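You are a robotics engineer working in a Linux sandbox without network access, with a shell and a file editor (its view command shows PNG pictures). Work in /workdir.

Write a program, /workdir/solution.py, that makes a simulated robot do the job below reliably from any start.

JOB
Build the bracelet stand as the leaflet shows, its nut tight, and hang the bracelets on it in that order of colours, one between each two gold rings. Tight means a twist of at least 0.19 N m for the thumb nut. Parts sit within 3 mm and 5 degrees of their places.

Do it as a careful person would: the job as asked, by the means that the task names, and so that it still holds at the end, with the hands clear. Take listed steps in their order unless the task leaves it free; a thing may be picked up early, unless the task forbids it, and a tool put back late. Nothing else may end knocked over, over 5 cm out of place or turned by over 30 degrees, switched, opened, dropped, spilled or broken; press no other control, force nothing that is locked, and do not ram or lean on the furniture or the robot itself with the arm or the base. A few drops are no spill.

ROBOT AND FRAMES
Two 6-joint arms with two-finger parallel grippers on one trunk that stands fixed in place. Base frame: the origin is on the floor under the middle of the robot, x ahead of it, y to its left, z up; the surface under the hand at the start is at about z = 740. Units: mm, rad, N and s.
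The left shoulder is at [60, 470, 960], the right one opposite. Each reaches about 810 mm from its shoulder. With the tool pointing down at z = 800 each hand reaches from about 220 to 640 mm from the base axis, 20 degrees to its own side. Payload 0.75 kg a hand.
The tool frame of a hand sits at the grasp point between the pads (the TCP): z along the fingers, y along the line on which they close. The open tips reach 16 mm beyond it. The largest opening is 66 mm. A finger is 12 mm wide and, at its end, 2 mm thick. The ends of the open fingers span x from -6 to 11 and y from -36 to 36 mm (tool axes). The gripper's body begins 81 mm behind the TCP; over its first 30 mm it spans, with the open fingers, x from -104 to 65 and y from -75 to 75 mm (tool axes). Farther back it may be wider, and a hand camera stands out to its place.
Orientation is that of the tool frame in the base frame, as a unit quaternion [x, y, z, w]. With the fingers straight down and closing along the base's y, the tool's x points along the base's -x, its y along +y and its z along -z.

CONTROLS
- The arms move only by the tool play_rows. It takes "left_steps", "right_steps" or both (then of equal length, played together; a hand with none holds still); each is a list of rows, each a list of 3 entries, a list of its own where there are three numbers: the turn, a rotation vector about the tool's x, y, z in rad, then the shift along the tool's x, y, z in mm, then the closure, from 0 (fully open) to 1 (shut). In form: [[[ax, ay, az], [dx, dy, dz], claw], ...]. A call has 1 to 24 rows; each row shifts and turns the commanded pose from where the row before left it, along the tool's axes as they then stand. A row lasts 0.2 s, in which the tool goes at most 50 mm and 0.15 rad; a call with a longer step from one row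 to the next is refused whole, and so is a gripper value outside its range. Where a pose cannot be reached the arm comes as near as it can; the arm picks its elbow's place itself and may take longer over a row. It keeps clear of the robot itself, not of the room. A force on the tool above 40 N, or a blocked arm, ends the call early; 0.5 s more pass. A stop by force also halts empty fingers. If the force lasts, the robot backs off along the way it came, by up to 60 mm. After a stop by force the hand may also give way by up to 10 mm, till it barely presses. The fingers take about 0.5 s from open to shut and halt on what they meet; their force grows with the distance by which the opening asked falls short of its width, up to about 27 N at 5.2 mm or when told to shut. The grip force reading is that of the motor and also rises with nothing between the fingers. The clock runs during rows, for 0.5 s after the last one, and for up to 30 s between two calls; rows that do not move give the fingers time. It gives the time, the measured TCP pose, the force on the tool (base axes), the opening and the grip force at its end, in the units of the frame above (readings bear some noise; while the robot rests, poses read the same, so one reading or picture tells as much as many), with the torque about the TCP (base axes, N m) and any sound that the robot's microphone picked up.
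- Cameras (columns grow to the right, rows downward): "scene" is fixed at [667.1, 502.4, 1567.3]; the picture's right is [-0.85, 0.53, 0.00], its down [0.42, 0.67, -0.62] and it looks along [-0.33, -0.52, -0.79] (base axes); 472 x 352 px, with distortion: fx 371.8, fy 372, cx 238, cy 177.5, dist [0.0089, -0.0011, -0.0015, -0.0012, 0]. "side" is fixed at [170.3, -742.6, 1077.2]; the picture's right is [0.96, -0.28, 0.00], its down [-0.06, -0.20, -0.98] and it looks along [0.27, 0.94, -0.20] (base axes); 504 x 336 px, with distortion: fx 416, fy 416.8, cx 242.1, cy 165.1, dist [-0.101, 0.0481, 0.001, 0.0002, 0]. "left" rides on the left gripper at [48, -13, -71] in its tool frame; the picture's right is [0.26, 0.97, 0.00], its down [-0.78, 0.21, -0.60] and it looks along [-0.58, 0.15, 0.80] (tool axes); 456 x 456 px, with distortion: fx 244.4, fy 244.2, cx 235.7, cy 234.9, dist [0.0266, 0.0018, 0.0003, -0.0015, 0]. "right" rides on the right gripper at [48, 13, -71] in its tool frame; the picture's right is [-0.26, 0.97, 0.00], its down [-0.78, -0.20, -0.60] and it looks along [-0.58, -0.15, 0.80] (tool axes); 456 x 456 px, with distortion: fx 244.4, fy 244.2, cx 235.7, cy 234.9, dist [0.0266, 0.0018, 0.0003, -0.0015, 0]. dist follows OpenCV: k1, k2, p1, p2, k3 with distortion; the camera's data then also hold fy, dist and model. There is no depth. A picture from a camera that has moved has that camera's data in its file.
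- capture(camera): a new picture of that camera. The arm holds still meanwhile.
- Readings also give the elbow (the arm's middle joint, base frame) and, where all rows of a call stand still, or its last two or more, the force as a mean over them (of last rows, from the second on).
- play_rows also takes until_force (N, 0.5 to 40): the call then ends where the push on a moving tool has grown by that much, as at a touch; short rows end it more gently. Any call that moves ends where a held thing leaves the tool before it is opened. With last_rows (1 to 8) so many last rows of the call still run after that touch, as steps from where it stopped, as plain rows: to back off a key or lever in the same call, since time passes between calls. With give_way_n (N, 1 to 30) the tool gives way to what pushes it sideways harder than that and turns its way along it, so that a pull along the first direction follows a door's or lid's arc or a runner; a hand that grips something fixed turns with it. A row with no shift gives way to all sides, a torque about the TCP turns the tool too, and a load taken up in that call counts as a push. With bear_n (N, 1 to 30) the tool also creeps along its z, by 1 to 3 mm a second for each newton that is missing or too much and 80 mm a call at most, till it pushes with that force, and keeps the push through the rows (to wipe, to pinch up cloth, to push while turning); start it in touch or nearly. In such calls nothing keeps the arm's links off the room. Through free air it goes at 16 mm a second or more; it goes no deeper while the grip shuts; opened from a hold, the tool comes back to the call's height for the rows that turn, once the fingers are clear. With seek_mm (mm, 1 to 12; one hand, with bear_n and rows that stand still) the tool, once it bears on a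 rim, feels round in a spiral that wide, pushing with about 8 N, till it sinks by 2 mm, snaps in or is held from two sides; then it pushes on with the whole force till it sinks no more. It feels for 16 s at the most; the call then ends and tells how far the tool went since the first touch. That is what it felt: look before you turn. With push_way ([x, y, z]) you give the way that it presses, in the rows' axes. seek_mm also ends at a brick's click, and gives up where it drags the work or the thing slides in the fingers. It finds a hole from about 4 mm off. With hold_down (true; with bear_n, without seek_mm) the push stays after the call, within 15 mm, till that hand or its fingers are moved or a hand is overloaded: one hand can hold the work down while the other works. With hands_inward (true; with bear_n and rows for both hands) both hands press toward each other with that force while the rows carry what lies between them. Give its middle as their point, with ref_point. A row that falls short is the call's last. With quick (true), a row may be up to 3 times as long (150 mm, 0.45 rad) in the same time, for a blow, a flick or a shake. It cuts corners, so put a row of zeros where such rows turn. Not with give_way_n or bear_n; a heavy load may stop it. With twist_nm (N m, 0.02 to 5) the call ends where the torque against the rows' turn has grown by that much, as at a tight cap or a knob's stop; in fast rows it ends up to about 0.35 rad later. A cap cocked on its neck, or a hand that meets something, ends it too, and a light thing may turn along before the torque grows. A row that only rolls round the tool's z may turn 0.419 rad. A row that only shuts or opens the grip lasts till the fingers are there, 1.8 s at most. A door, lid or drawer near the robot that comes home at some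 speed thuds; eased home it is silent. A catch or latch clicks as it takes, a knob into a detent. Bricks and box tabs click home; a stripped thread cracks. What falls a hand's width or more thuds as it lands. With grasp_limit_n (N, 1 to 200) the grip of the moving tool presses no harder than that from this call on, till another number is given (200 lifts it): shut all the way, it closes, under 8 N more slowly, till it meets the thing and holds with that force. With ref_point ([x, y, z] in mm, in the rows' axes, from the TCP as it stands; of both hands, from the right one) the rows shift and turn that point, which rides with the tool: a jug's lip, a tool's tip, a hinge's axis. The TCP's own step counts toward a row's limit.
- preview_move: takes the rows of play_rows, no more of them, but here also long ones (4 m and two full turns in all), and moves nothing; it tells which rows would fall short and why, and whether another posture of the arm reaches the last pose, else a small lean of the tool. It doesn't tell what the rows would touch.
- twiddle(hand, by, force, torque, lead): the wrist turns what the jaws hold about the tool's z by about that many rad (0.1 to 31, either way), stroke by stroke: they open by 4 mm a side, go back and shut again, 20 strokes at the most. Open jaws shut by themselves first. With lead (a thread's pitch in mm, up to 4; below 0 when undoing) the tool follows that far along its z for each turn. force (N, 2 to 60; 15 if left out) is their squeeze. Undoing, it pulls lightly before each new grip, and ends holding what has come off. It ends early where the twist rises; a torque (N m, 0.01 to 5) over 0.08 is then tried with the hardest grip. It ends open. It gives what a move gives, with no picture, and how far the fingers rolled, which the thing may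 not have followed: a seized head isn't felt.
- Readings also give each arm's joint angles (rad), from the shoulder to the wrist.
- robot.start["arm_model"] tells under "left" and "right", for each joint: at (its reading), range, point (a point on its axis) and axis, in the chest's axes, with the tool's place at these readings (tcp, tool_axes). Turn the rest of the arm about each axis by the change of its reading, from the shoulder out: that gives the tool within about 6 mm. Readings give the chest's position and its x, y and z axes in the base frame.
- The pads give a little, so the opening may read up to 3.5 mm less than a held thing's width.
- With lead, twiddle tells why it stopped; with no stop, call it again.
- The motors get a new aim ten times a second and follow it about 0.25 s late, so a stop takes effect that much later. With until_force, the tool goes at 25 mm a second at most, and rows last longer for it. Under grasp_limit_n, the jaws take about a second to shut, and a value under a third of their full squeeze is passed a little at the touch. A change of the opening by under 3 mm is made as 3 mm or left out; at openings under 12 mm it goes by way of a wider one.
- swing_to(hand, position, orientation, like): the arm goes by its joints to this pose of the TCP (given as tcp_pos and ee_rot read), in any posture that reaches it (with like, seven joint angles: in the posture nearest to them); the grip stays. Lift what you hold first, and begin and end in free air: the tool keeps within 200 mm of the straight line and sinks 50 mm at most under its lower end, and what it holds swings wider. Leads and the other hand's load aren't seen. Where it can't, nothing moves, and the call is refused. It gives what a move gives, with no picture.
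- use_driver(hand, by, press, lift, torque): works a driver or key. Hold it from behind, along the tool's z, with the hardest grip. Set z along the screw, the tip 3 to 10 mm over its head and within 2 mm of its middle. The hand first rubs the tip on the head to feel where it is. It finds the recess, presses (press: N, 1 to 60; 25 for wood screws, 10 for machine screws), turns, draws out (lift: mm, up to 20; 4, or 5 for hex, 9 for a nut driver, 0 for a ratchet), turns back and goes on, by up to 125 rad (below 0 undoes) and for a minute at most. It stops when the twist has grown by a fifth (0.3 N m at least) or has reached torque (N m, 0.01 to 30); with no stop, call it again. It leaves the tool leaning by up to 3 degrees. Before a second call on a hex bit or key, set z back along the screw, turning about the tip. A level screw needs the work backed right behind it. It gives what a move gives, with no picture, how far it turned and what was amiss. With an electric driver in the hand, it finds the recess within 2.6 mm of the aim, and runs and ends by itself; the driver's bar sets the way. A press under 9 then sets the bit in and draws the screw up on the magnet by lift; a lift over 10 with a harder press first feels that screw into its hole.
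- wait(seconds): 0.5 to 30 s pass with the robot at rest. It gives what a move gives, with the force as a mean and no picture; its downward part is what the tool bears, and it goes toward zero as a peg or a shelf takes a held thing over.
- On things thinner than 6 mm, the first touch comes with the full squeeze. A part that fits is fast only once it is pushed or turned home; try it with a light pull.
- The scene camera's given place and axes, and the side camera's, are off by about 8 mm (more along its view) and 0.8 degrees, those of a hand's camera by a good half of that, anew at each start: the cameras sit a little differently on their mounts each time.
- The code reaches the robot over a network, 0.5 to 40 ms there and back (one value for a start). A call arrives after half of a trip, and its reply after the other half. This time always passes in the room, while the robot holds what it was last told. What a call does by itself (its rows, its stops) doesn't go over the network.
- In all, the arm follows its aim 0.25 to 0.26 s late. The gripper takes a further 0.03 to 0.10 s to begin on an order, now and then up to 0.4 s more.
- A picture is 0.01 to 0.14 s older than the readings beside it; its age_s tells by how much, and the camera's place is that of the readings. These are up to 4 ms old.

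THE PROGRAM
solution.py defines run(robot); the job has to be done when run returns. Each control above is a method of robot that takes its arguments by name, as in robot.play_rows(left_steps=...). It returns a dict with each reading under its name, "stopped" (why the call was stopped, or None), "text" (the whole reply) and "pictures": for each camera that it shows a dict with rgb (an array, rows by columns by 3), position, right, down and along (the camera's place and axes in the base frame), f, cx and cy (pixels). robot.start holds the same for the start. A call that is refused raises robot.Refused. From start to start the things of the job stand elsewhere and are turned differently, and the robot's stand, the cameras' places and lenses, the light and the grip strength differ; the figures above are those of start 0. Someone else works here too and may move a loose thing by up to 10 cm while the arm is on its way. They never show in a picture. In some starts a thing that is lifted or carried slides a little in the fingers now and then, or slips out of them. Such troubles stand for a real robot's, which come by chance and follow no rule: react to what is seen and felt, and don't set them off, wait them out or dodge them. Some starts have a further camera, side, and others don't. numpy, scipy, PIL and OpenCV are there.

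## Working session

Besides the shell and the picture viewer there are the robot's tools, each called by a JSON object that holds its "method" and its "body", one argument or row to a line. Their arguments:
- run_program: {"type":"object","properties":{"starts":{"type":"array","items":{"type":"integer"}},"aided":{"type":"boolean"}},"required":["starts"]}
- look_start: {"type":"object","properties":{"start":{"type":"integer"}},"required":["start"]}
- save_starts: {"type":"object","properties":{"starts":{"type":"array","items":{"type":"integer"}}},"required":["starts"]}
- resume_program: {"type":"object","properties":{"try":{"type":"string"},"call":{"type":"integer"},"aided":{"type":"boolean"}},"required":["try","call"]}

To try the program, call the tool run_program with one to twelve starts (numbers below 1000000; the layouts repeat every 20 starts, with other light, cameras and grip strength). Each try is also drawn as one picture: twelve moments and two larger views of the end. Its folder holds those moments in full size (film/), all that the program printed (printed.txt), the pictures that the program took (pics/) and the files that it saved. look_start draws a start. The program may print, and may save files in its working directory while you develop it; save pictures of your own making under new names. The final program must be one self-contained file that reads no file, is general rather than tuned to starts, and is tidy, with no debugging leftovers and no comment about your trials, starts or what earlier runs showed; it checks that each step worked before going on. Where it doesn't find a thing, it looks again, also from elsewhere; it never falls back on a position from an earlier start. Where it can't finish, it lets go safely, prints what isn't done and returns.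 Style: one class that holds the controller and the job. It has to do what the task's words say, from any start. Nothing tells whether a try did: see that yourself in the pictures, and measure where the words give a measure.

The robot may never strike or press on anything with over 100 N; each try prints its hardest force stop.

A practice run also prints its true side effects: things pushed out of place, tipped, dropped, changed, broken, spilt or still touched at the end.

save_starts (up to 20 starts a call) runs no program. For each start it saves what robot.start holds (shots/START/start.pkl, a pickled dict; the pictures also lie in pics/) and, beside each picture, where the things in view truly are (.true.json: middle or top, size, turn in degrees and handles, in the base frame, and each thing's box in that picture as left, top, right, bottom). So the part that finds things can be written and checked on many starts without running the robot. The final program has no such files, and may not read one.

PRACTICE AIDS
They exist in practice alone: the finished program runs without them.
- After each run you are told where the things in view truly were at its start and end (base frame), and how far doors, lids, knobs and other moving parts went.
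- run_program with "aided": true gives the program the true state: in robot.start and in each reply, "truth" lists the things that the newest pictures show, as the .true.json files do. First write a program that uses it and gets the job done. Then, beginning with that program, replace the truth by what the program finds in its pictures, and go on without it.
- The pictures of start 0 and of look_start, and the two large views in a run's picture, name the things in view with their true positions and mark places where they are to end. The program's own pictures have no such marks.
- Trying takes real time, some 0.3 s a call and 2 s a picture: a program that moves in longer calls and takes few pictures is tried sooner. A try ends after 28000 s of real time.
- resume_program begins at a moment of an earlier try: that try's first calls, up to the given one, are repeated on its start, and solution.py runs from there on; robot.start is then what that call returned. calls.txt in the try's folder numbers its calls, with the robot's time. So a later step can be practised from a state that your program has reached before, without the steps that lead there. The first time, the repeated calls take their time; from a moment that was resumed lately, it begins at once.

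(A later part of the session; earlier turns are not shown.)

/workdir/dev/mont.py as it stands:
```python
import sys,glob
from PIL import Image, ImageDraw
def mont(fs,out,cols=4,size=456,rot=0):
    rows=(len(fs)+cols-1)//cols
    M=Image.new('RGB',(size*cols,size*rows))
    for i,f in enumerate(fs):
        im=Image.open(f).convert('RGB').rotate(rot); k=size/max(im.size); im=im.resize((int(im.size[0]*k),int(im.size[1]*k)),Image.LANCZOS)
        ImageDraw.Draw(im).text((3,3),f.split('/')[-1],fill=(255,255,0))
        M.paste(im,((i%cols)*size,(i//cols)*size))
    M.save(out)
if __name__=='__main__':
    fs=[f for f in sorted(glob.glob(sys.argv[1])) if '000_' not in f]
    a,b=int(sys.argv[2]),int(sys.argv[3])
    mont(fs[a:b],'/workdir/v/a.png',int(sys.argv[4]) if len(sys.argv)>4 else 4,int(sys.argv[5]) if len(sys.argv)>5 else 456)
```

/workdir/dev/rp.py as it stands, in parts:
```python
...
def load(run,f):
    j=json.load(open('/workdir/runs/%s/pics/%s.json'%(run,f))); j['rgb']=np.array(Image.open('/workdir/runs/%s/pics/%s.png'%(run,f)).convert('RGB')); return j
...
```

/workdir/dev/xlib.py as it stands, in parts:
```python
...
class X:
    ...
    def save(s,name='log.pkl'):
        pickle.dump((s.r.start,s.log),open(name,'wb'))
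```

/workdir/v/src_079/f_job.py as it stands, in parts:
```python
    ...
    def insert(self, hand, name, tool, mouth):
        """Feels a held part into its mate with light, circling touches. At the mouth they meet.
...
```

View /workdir/v/a.png

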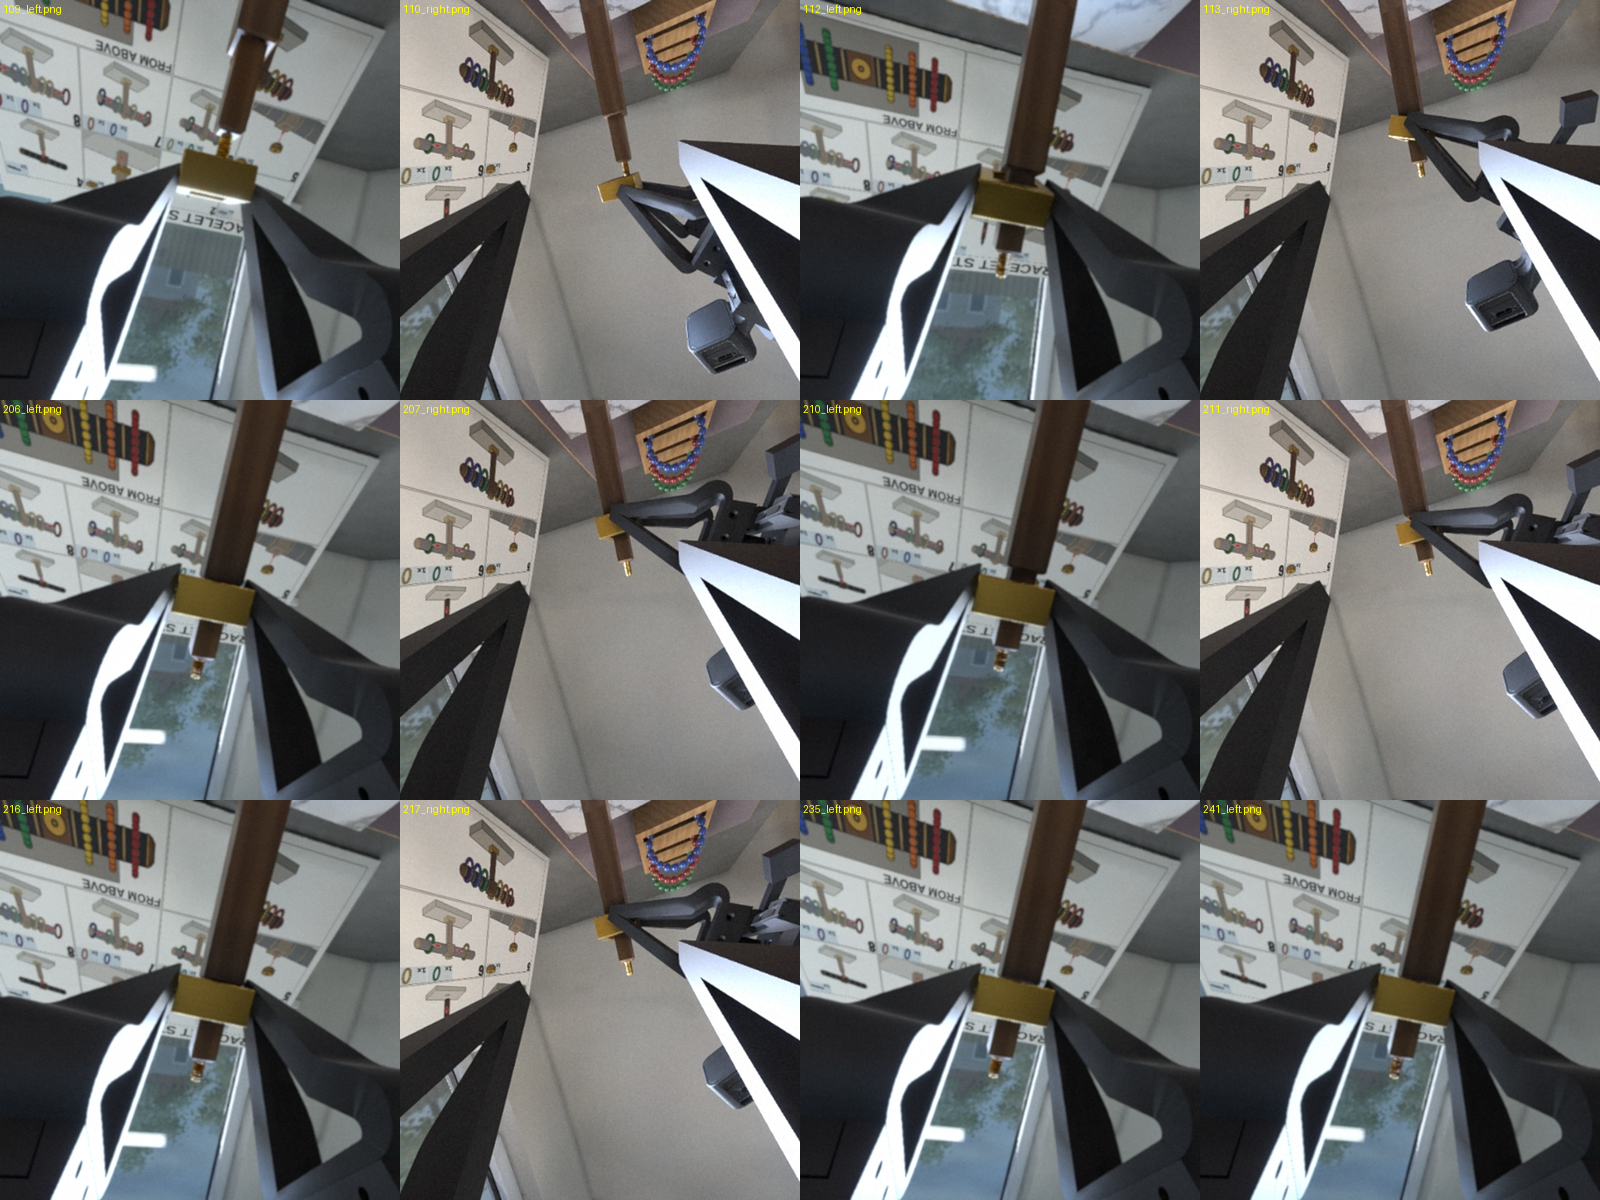

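```bash
cd /workdir && python - <<'E'
from PIL import Image, ImageDraw
d='runs/080_start405/pics/'
L='099 109 112 115 122 131 148 168 187 206'.split()
M=Image.new('RGB',(1600,1280))
for i,n in enumerate(L):
    for j,(f,c) in enumerate(((f'{n}_left',(243,215)),(f'{int(n)+1:03d}_right',(243,150 if i>1 else 215 if i else 260)))):
        try: im=Image.open(d+f+'.png').convert('RGB')
        except Exception as e: print(e); continue
        r=70 if j==0 else 50
        im=im.crop((c[0]-r,c[1]-r,c[0]+r,c[1]+r)).resize((320,320),Image.BICUBIC).point(lambda v:int(255*(v/255)**.6))
        ImageDraw.Draw(im).text((3,3),f,fill=(255,255,0))
        M.paste(im,((i%5)*320,((i//5)*2+j)*320))
M.save('v/a.png')
E
cat dev/x_tight.py dev/x_tq.py; cat dev/rp9.py; sed -n '/^BAYS/,$p' src/a_geometry.py | head -120
```

```text
[Errno 2] No such file or directory: 'runs/080_start405/pics/131_left.png'
[Errno 2] No such file or directory: 'runs/080_start405/pics/132_right.png'
class Tight(Debug):
    def stroke(s,hand,first,last,pitch):
        r=super().stroke(hand,first,last,pitch)
        if s.value['nut'][2,3]<NUT_SEAT+1.2:
            T={o['name']:o for o in s.robot.capture(camera='scene')['truth']}
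            s.say('TRUE',hand,first,last,pitch,r,[(n.split()[1],T[n]['centre'],T[n]['yaw']) for n in('thumb nut','velvet bar','square post','marble foot') if n in T])
        return r
    def grip_nut(s,hand,*a):
        super().grip_nut(hand,*a); s.note('  grip',s.reading[hand+'_finger_force'],s.width(hand))
    def hang(s,name): raise Enough('nut done')
def run(robot): trial(Tight(robot),lambda b:b.work())
def run(robot):
    b=resume(robot,'/workdir/runs/049_start66/nut.mark')
    def job(b):
        hand='left'; b.set_opening(hand,44)
        def tool(): return pose(b.where('nut')[:3,3])@pinching((0,0,4),-41,6)@pose((0,0,7))
        print(stretch(hand,tool()))
        b.travel(hand,pose(b.where('nut')[:3,3])@pinching((0,0,30),-41,14))
        b.look(hand,'nut'); b.move(hand,tool(),step=4); b.close_in(hand,'nut',tool)
        def roll(n,d,c):
            out=[]
            for k in range(n):
                r=b.reading=b.robot.play_rows(left_steps=[[[0,0,d*DEG],[0,0,0],c]]*2); M=np.array(r['left_moment'])@b.read_pose(hand)[:3,2]; out.append('%.2f'%M)
            b.capture(hand); print(d,c,' '.join(out),r['left_finger_force'],r['left_gripper_width'],b.T())
        roll(4,-2,.33); roll(4,2,.33)
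        b.set_opening(hand,0)
        for k in range(8): roll(5,-.4,1)
        for k in range(10): roll(5,.4,1)
    trial(b,job)
from rp import *
import glob
run='078_start351'
st=pickle.load(open('/workdir/shots/351/start.pkl','rb'))
FS=[f.split('/')[-1][:-4] for f in sorted(glob.glob('/workdir/runs/%s/pics/*.png'%run))]
b=Debug(SimpleNamespace(start=st)); b.reading=dict(st); b.flush=lambda:0; b.note=lambda *a:0
for h in HANDS: b.find_fingers(dict(st['pictures'][h],camera=h+' camera'))
b.capture=lambda c:dict(load(run,'003_scene'),camera='scene camera'); b.find_base('board',b.site)
for name,place in ON_BOARD.items(): b.add(name,pose(place),spread((1,1,.2),(.3,.3,1)),'board',SHAPES[name])
for name,slot in zip(BAYS,SLOTS): b.add(name,slot,RACKED,'board',SHAPES[name])
def twist(v): a=v[1,:3]; return round(float((np.arctan2(a[1],a[0])/DEG+45)%90-45),1)

import copy
def step(b,f,slack,names=('post',),loud=True):
    k=int(f[:3]); h=feed(b,st,run,f,0 if k>=94 and 'right' in f else 1)
    if k==94: feed(b,st,run,'095_right',1); feed(b,st,run,f,0)
    r=b.look(h,*names,slack=slack); fits=dict(b.fits)
    if names and loud: print(f[:5],r['post'],b.parent['post'],'tw',twist(b.value['post']),'sd',round(np.sqrt(b.doubt('post',b.parent['post'])[5,5])/DEG,1),'yaw',round((yaw_of(b.relative('post','foot')[0])+45)%90-45,1),' '.join('%s:%.2f/%d'%(n[:3],f.share,f.count) for n,f in fits.items() if f))
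F={int(f[:3]):f for f in FS}
for k in F:
    if 7<=k<50: step(b,F[k],1,()); b.find_fingers(b.picture)
def grip(b,h,w): b.reading[h+'_gripper_width']=w; b.shake_up(h); b.attach('post',h); b.loosen('post',spread(1,160/186))
b.reading['right_gripper_width']=45
for k,s in ((50,3),(53,1),(55,1)): step(b,F[k],s)
grip(b,'right',24); step(b,F[57],1); b.shake_up('right'); step(b,F[60],3); b.reading['right_gripper_width']=17
step(b,F[62],3); step(b,F[65],3); b.refit('post'); step(b,F[68],3); b.reading['left_gripper_width']=40
for k,s in ((73,3),(75,1),(78,1),(80,1)): step(b,F[k],s)
grip(b,'left',17); step(b,F[82],1); b.reading['right_gripper_width']=66; feed(b,st,run,'010_right',1)
for extra in (0,1,2):
    c=copy.copy(b); c.recall(b.memory()); c.reading=dict(b.reading); c.loosen('post',c.leeway('post',extra)); print('extra',extra)
    for k in (87,89,94,95,97,98,100,101): step(c,F[k],3 if k<96 else .5,loud=k in(87,95,101))
BAYS = {'green': -39., 'yellow': 39., 'blue': -71., 'orange': 71., 'purple': -103.5, 'red': 103.5}
HUES = {'green': 135, 'yellow': 50, 'blue': 225, 'orange': 25, 'purple': 270, 'red': 0}
SHAPES.update(dict.fromkeys(BAYS, shape(beads=circle(RING_RADIUS, 1, 0, BEADS))))


# ---------------------------------------------------------------- holds and courses

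def pinching(place, *angles):
    """The tool pose whose fingertips meet at a place; the angles are those of tool_axes."""
    axes = tool_axes(*angles)
    return pose(place - axes @ PINCH, axes)


def hold(width, opening, cost, depth, *pinch):
    """A way to hold a part: the tool's pose in its axes, with the tips a depth beyond the pinch."""
    return SimpleNamespace(tool=pinching(*pinch) @ pose((0, 0, depth)),
                           width=width, opening=opening, cost=cost)


def spins(count):
    return [spun(360 * k / count) for k in range(count)]


def either_way_up(turns):
    return turns + [turned @ pose(axes=turn(0, np.pi, 0)) for turned in turns]


# The turns that leave each part as it is.
SYMMETRIES = {'post': spins(4), 'sleeve': either_way_up(spins(4)), 'bar': either_way_up(spins(2)),
              'nut': spins(24)}
SYMMETRIES.update(dict.fromkeys(BAYS, [pose(axes=turn(0, 2 * np.pi * k / BEADS, 0)) @ spin
                                       for k in range(BEADS) for spin in spins(2)]))

# How a part can roll between the fingers, where they hold it by its corners or its round side.
ROLLS = {'post': np.eye(6)[5], 'sleeve': np.eye(6)[5], 'bar': np.eye(6)[4]}

# The holds that cost most are for parts that have fallen over.
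HOLDS = {
    'post': [hold(25, 45, cost, 3, (0, 0, z), 45, pitch)
             for cost, z, pitch in ((3, 62, 62), (5, 62, 52), (5, 62, 72), (8, 75, 47))]
    + [hold(18, opening, 3 + (z - 62) / 10 + abs(pitch - 68) / 6 + (40 - opening) / 4, 3,
            (0, 0, z), 0, pitch)
       for z in (62, 85, 115) for pitch in (62, 75, 90, 115, 45) for opening in (40, 27)],
    'sleeve': [hold(32, opening, abs(pitch - 52) / 8 + (52 - opening) / 4, 1, (0, 0, z), 0, pitch)
               for pitch in (52, 60, 44, 72, 84, 25, 0)
               for opening, z in ((52, 1), (42, 1), (40, 4))]
    + [hold(45, opening, 4 + abs(pitch - 52) / 8 + (62 - opening) / 4, 4, (0, 0, z), 45, pitch)
       for pitch in (52, 60, 72, 84, 38) for opening, z in ((62, 2), (54, 4))]
    + [hold(6.4, 17, 2, 0, (0, 12.8 * side, 3), 0, pitch) for pitch in (0, 15) for side in (1, -1)],
    'bar': [hold(40, 62 - (pitch - 32) / 2, (pitch - 32) / 4, 6, (0, 39 * side, 0), 0, pitch, roll)
            for pitch in (32, 40, 46) for side in (1, -1) for roll in (90, -90)],
    'nut': [hold(26, opening, abs(pitch - 48) / 8 + (44 - opening) / 4, 3, (0, 0, z), 0, pitch)
            for opening, z in ((44, 3), (36, 3), (33, 5.5))
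            for pitch in (48, 56, 38, 70, 84, 29, 20, 0)]
    + [hold(26, 36, 8, 1, (0, 0, 2), 0, pitch) for pitch in (130, 150, 180)],
}
HOLDS.update(dict.fromkeys(BAYS, [hold(9.6, 30, 0, 4, (-RING_RADIUS, 0, 0), 0, 90)] + [
    hold(9.6, 24, 12, depth, (-RING_RADIUS, 0, 0), yaw, pitch)
    for yaw in (60, 90, 115) for pitch, depth in ((90, 2), (60, 0.5), (120, 0.5))]))


def heights(*levels):
    return [pose((0, 0, z)) for z in levels]


# What each part goes onto, and the poses in that thing's axes through which it gets there.
ONTO = {'post': 'foot', 'sleeve': 'post', 'bar': 'post', 'nut': 'bar', **dict.fromkeys(BAYS, 'bar')}
COURSES = {'post': heights(25, 0, -HOLE_DEPTH),
           'sleeve': heights(STUD_TOP + 30, STUD_TOP + 10, STUD_TOP - 15, SHAFT_TOP + 8,
                             110, 70, 40, HOLE_DEPTH + 8),
           'bar': heights(STUD_TOP + 45, STUD_TOP + 25, TENON_TOP + 20, 175, 162, SHAFT_TOP + 20),
           'nut': heights(65, 50, 38) + [pose((0, 0, 33)) @ spun(-yaw) for yaw in (0, 35, 70)]}
COURSES.update({name: [pose((0, y * np.sign(bay), 0)) for y in (170, 145, 116, abs(bay))]
                + [pose((0, bay, HANGING))] for name, bay in BAYS.items()})

# How far beyond the mouth of its mate a part has to be seen to count as being on it.
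ENTERED = {**dict.fromkeys(COURSES, 2), 'post': 4, 'sleeve': 4, 'bar': 4}

# For the parts that are pushed on: the pose of the course at which the two meet, what the free hand
# has to see of that, and its line of sight (its widest heading, its dip and its length).
MOUTHS = {'post': (1, corners(10, 10, (0.5, 40)), 60, 30, 140),
          'sleeve': (3, corners(16, 16, (115, 165)), 80, 10, 140),
          'bar': (2, corners(20, 17, (150, 215)), 20, 0, 150),
          'nut': (2, corners(13, 13, (22, 55)), 70, 5, 120)}


# ---------------------------------------------------------------- keeping clear

def finger_shape(sign):
    """A finger with its pad at y = 0. It lies on the side of y that the sign tells. The last four
    points belong to the window in its inner face."""
    points = np.array([(9, -0.1, 16), (9, 1.6, 16), (-1, -0.1, 16), (-1, 1.6, 16),
                       (19.1, 5.2, -35), (19.1, 24, -35), (-19.2, 4.9, -35), (-19.2, 24, -35),
                       (22, 7.5, -62), (22, 30, -52), (-27, 6.5, -55), (-27, 30, -55),
                       (2.3, 1.9, -4), (-8.9, 4.9, -35), (3, 1.9, -4), (9.3, 4.9, -35)])
    points[:, 1] *= sign
    knuckle = drum(9.5, 1, 5 * sign, 28 * sign) + (21, 0, -51.5)
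    carriage = corners(21, sorted((6 * sign, 29 * sign)), (-81, -55))
    edges = points[[[0, 2], [1, 5], [2, 6], [12, 13], [14, 15]]]
    return shape([points[:8], points[4:12], knuckle, carriage], edges, spacing=4)


def palm_shape(side):
    blocks = [(22, 75, (-111, -81)), ((-66, -20), 18, (-130, -81)), ((-112, -62), 23, (-135, -95)),
              (32, 32, (-225, -111)), ((20, 66), sorted((-2 * side, -27 * side)), (-92, -66))]
    return shape([corners(*block) for block in blocks], spacing=10)


FINGERS = {sign: finger_shape(sign) for sign in (1, -1)}
PALMS = {hand: palm_shape(SIDE[hand]) for hand in HANDS}
LINK = shape([drum(30, 2, 0, FOREARM)], spacing=25)

# What else there is to keep clear of. In the board's axes: the table, the wall and the neighbouring
# job, then the row of leaflets from its front on. In the base frame: the robot's own beam and mast.
SURROUNDINGS = shape([corners((-195, 600), (-1500, 620), (TABLE - 60, TABLE)),
                      corners(900, (620, 700), (-300, 900)),
                      corners((-195, 600), (-1500, -520), (TABLE, 120))], spacing=900)
LEAFLETS = shape([np.vstack([corners((0, 205), (-1500, 310), (TABLE, TABLE)),
                             corners((55, 205), (-1500, 310), (260, 260))])], spacing=900)
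TRUNK = shape([corners((-300, 170), 640, (700, 836)), corners((-200, 40), 60, (836, 1700))],
```

View /workdir/v/a.png

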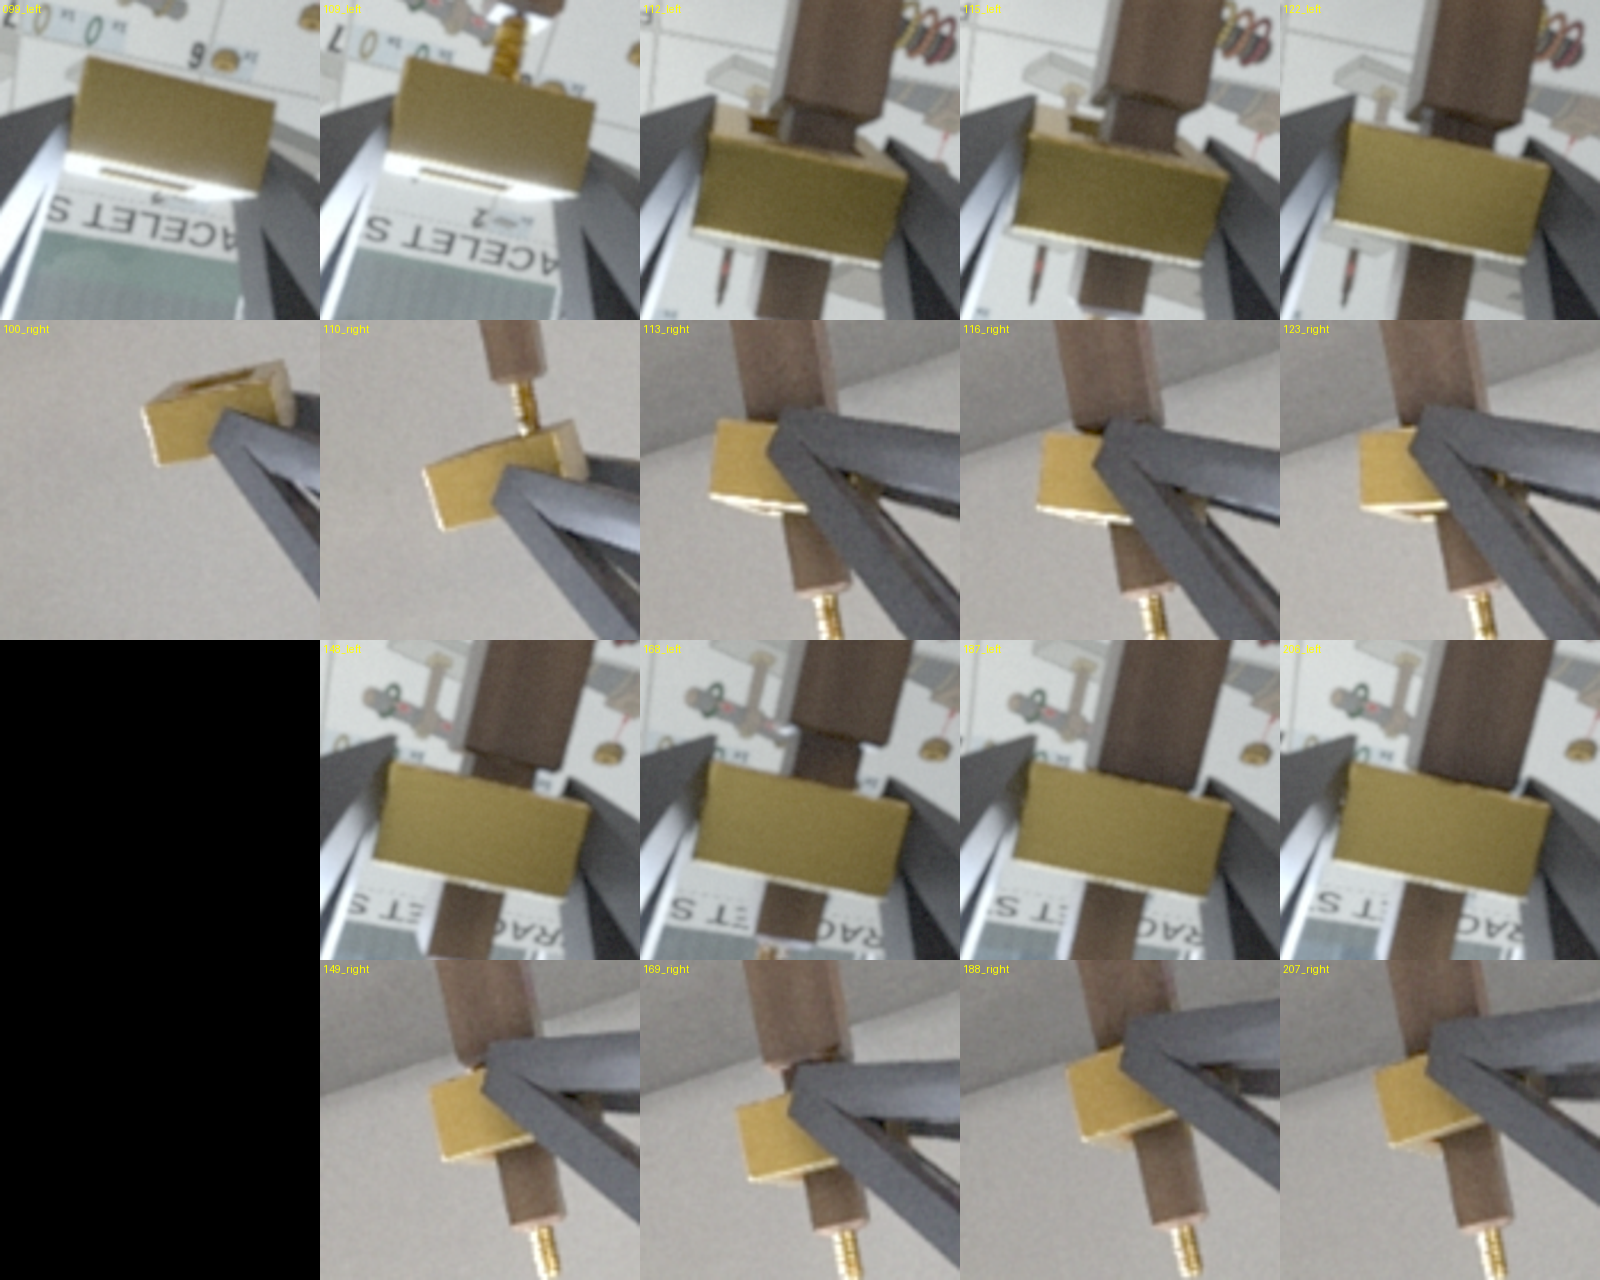

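{"method": "save_starts", "body": {
  "starts": [405]
}}

```text
shots/405: start.pkl, pics/000_scene.true.json, pics/000_right.true.json, pics/000_left.true.json, pics/000_side.true.json
```

```bash
cd /workdir && sed -n 1,73p src/c_core.py; sed -n 196,325p src/c_core.py; sed -n 199,221p src/d_find.py; ls runs/080_start405/pics/*.png | xargs -n1 basename | sed 's/.png//' | awk -F_ '$1<100' | tr '\n' ' '
```

```text
# ---------------------------------------------------------------- the controller and the job

TIGHT = 0.19  # N m
TOLERANCE = 3, 5  # mm, degrees

# How far each joint rests from its aim (mrad): a steady part and its growth with the weight's
# torque, then the play that friction leaves to either side, and its growth. They are refined on the
# way.
JOINT_LAG = np.array([(0, 0, 2.2, 0), (-9, 2.2, 2.9, 1.4), (-1, 0, 3, 1.0),
                      (0, 0, 2.2, 0), (1, 0, 2.7, 0), (0, 0, 2, 0)]) / 1000
JOINT_LEVERS = np.array([600, 600, 450, 100, 200, 80])
EASY_WRIST = np.array([0, 0.6, 0])
DETOUR = 20  # what it takes from the merit of a hold if the part has to be taken anew

# Covariances of the joints' errors: fixed, for each N m of weight, changing, and after a push.
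ZERO = np.diag(np.array([1.5, 1.5, 1.5, 3, 2.5, 2.5]) * DEG) ** 2
SAG = np.diag(np.array([0.01, 0.2, 0.3, 1, 1, 1]) * DEG) ** 2
SWAY = np.diag([1.2e-3, 1.2e-3, 1.5e-3, 2.5e-3, 2.5e-3, 2.5e-3]) ** 2
STRAIN = np.diag([2e-3, 2e-3, 3e-3, 8e-3, 8e-3, 6e-3]) ** 2

# Covariances of how parts sit or shift.
FOOT_PLAY = spread((1.5, 1.5, 0.01), (0.01, 0.01, 1))
POST_PLAY = spread((0.4, 0.4, 0.3), (1, 1, 2))
RACKED = spread((1.5, 1, 1), (3, 8, 2))
IN_FINGERS = spread((1, 0.2, 1), (0.5, 1.5, 0.5))
FLAT = np.diag([1, 1, 0.01, 0.01, 0.01, 1])

# The middle of the table's area that both arms reach, round which the board is looked for.
WITHIN_REACH = pose((480, 0, 740 - TABLE))

# Places on the board to look at: first those that cover it, then others in between.
SURVEY = ((-10, 200), (-10, -200), (120, 200), (120, -200), (-140, 190), (-140, -190), (130, 0),
          (-100, -1))
SECOND_SURVEY = ((60, 300), (60, -300), (-80, 310), (-80, -310), (60, 90), (60, -90), (170, 110),
                 (170, -110), (170, 300), (170, -300), (-170, 60))


def lost(name, how='is not where it should be'):
    """The error for a thing that is not where it should be, and has to be looked for."""
    error = RuntimeError(f'the {name} {how}')
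    error.missing = name
    return error


class StandBuilder:
    """Holds the controller and the job. Whatever does not go as planned raises a RuntimeError."""

    def __init__(self, robot):
        self.robot, self.reading = robot, robot.start
        self.random = np.random.default_rng(1)
        self.value, self.parent, self.slot, self.shapes = {}, {}, {}, {}
        self.covariance = np.zeros((0, 0))
        self.aim, self.opening, self.lag, self.lag_doubt = {}, {}, {}, {}
        self.touching = dict.fromkeys(HANDS, False)
        self.seats, self.lying, self.done, self.troubles = {}, set(), [], []
        self.site, self.picture = WITHIN_REACH, None
        pictures = robot.start['pictures']
        for hand in HANDS:
            self.aim[hand], self.opening[hand] = self.read_pose(hand), WIDEST
            self.lag[hand] = JOINT_LAG.copy()
            self.lag_doubt[hand] = np.diag([3e-3, 5e-4, 1e-3, 3e-4] * 6) ** 2
            for error, covariance in ((' zero', ZERO), (' sag', SAG), (' sway', SWAY)):
                self.add(hand + error, np.zeros(6), covariance)
            mount = inverse(self.read_pose(hand)) @ camera_pose(pictures[hand])
            self.add(hand + ' camera', mount, spread((4, 4, 7), (0.2, 0.2, 0.35)), hand)
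        self.add('scene camera', camera_pose(pictures['scene']), spread((8, 8, 14), 0.8))

    # ------------------------------------------------------------ where things are
    # One Kalman filter holds the errors of both arms' joints, the cameras' mounts and the pose of
    # every part, each in the axes of what carries it.

    def visible_contour(self, picture, name, at):
        """The contour points of a thing that the picture shows, if its pose in the camera is at."""
        thing, solids = self.shapes[name], self.screen(name, picture['camera'])
        camera = self.where(picture['camera'])
        for spacing in (5, 2.5):
            points, tangents, line = contour(picture, thing, inverse(at)[:3, 3], spacing)
            keep = np.flatnonzero(in_view(picture, apply(at, points)))
            keep = keep[~hidden(camera[:3, 3], apply(camera @ at, points[keep]), solids)]
            if len(keep) > 50:
                break
        return points[keep], tangents[keep], line[keep]

    def fit(self, picture, name, slack, searches=1):
        """Fits a thing to a picture, allowing for it to have moved by the slack."""
        own = self.value[name]
        prior, rows = self.relative(name, picture['camera'])
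        points, tangents, line = self.visible_contour(picture, name, prior)
        if len(points) < 15:
            return None
        covariance = rows @ self.covariance @ rows.T + slack + spread(0.5, 0.1)
        fits = [fine_fit(picture, prior, prior, covariance, points, tangents, line)]
        for search in range(searches):
            if search and fits[0].share > 0.55:
                break
            some = self.random.permutation(len(points))[:250]
            start = rough_fit(picture, prior, covariance, points[some], tangents[some], self.random)
            self.value[name] = own @ inverse(prior) @ start
            seen = self.visible_contour(picture, name, start)
            self.value[name] = own
            if len(seen[0]) >= 15:
                fits.append(fine_fit(picture, start, prior, covariance, *seen))
        most = max(fit.points for fit in fits)
        return max(fits, key=lambda fit: (fit.count - 0.3 * fit.points) / most - 0.012 * fit.strain)

    def track(self, picture, name, slack=0, least=0.42):
        """Corrects the estimate by what a picture shows of a thing. Tells whether it is there,
        or None where the picture shows too little."""
        fit = self.fit(picture, name, slack, searches=3)
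        self.note_fit(picture, name, fit)
        if fit and fit.share > least:
            self.take_in(picture, name, fit, slack)
            return True
        return False if fit and fit.points * (0.52 - fit.share) > 10 else None

    def take_in(self, picture, name, fit, slack=0):
        """Updates the estimate by a fit. If the fit surprises, the thing has moved by its slack.
        If that does not explain it either, it counts for less."""
        rows = self.relative(name, picture['camera'])[1]
        covariance = rows @ self.covariance @ rows.T
        noise = np.linalg.inv(fit.information + np.linalg.inv(spread(100, 100)))
        error, noise = noise @ fit.gradient, noise + fit.lasting

        def misfit(doubt):
            return error @ np.linalg.solve(doubt, error)

        def surprise(doubt):
            return misfit(doubt) + np.linalg.slogdet(doubt)[1]

        fit.surprise = misfit(noise + covariance)
        if surprise(noise + covariance) - surprise(noise + covariance + slack) > 12:
            self.loosen(name, slack)
            covariance = covariance + slack
        fit.surprise2 = misfit(noise + covariance)
        while misfit(noise + covariance) > 20:
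            noise = noise * 2
        information = np.linalg.inv(noise)
        self.update(rows, information, information @ error)

    def find_fingers(self, picture):
        """Learns from the fingers' edges how the camera sits on its hand, unless that is known by
        now. It is least certain along the camera's view."""
        hand, fits = self.parent[picture['camera']], []
        prior, rows = self.relative(hand, picture['camera'])
        covariance = rows @ self.covariance @ rows.T
        if covariance[:3, :3].max() < 0.5:
            return
        thing = SimpleNamespace(rods=[], beads=[], edges=np.concatenate(
            [FINGERS[sign].edges + (0, sign * self.width(hand) / 2, 0) for sign in (1, -1)]))
        for depth in range(-24, 25, 6):
            guess = raised(prior, depth)
            points, tangents, line = contour(picture, thing, inverse(guess)[:3, 3], 6)
            keep = in_view(picture, apply(guess, points), 20)
            points, tangents, line = points[keep], tangents[keep], line[keep]
            start = rough_fit(picture, guess, covariance, points, tangents, self.random)
            fits.append(fine_fit(picture, start, prior, covariance, points, tangents, line))
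        fit = max(fits, key=lambda fit: fit.share)
        self.note_fit(picture, 'fingers', fit)
        self.say('FINGERS', hand, round(fit.share, 2), (fit.pose - prior)[:3, 3])
        if fit.share > 0.6:
            self.update(rows, fit.information / 2, fit.gradient / 2)

    def capture(self, camera):
        picture = self.robot.capture(camera=camera)['pictures'][camera]
        return dict(picture, camera=camera + ' camera')

    def leeway(self, name, shift):
        """The covariance of a part's having moved by about shift, in the ways open to it."""
        if self.parent[name] in HANDS:
            lever = adjoint(inverse(self.value[name]) @ pose(PINCH))
            roll = ROLLS.get(name, np.zeros(6)) * 2.5 * DEG
            return (lever @ IN_FINGERS @ lever.T + np.diag(roll ** 2)) * shift ** 2
        return spread(shift, shift * 80 / SHAPES[name].size) * (FLAT if name in self.lying else 1)

    def look(self, hand, *names, slack=1.):
        """Takes a picture and tracks the board, what stands of the stand, and the parts named,
        which may have moved by about slack (mm). Tells for each whether it was found.

        If one is missing, it tries again in another order, and allows for more."""
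        self.picture, before, tries = self.capture(hand), self.memory(), []
        for order, more in ((1, 0), (-1, 1), (1, 2), (-1, 6)):
            self.recall(before)
            for arm in HANDS:
                self.loosen(arm + ' sway', STRAIN * more)
            slacks = {'board': 0, 'foot': FOOT_PLAY * (1 + more), **dict.fromkeys(self.seats, 0),
                      **{name: self.leeway(name, slack + more) for name in names}}
            found = {name: self.track(self.picture, name, slacks[name], 0.42 + more / 60)
                     for name in list(slacks)[::order]}
            tries.append((sum(map(bool, found.values())), found, self.memory()))
            if False not in found.values():
                break
        _, found, best = max(tries, key=itemgetter(0))
        self.recall(best)
        for name in ('board', 'foot'):
            if found[name] is False and self.track(self.capture('scene'), name) is False:
                raise lost(name)
        for name in set(names) & set(self.held(hand)):
            slid = norm((self.value[name] - before[0][name])[:3, 3]) > 3
            if found[name] is False or slid and name == 'bar':
                found[name] = self.refit(name) or found[name]
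        return found
    def refit(self, name):
        """Searches the latest picture widely for how a part has swivelled between the fingertips,
        then for how it has rolled. Tells whether it was found."""
        twists, found = [adjoint(inverse(self.value[name]) @ pose(PINCH))[:, 4]], False
        if name in ROLLS:
            twists.append(ROLLS[name])
        for twist in twists:
            doubt = self.leeway(name, 3) + spread(1, 1)
            guesses = [(self.value[name] @ motion(twist * angle), doubt)
                       for angle in np.linspace(-0.75, 0.75, 61)]
            found |= self.discover([self.picture], name, self.parent[name], guesses, 0.45)
        return found

    def inspect(self, name):
        """Takes a closer look at how a small part lies."""
        place = self.where(name)[:3, 3]
        hand = 'left' if self.value[name][1, 3] > -40 else 'right'
        self.park(OTHER[hand])
        if self.view(hand, place + corners(14, 14, (8, 8)), -30 * SIDE[hand], 55, 150, but=(name,)):
            self.look(hand)
            if not self.spot(self.picture, name, reach=40):
                self.search(name)

000_left 000_right 000_scene 000_side 001_left 002_right 003_scene 007_left 010_right 014_left 018_right 020_left 023_right 031_right 033_right 036_right 038_right 041_right 043_right 047_left 048_right 050_left 051_right 054_left 055_right 057_left 058_right 061_left 062_right 064_left 065_right 067_left 068_right 074_left 076_left 080_left 083_left 085_left 087_left 090_left 094_left 099_left 
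```

```bash
cd /workdir && python - <<'E'
import sys; sys.path.insert(0,'dev')
from mont import mont
d='runs/080_start405/pics/'
mont([d+f+'.png' for f in '061_left 062_right 064_left 065_right 067_left 068_right 074_left 076_left 080_left 083_left 085_left 087_left 090_left 094_left 099_left 102_left 103_right 105_left 106_right 109_left'.split()],'v/a.png',5,300)
E
python -c "
import json
for o in json.load(open('/workdir/shots/405/pics/000_scene.true.json'))['things'] if isinstance(json.load(open('/workdir/shots/405/pics/000_scene.true.json')),dict) else json.load(open('/workdir/shots/405/pics/000_scene.true.json')):
    if 'sleeve' in o['name']: print(o)
"
```

```text
{'name': 'square sleeve', 'centre': [564.0, 356.0, 748.0], 'size': [32.0, 32.0, 16.0], 'yaw': 64.0, 'tilt': 0, 'foot_top_z': [740.0, 756.0], 'box': [244, 152, 257, 159]}
```

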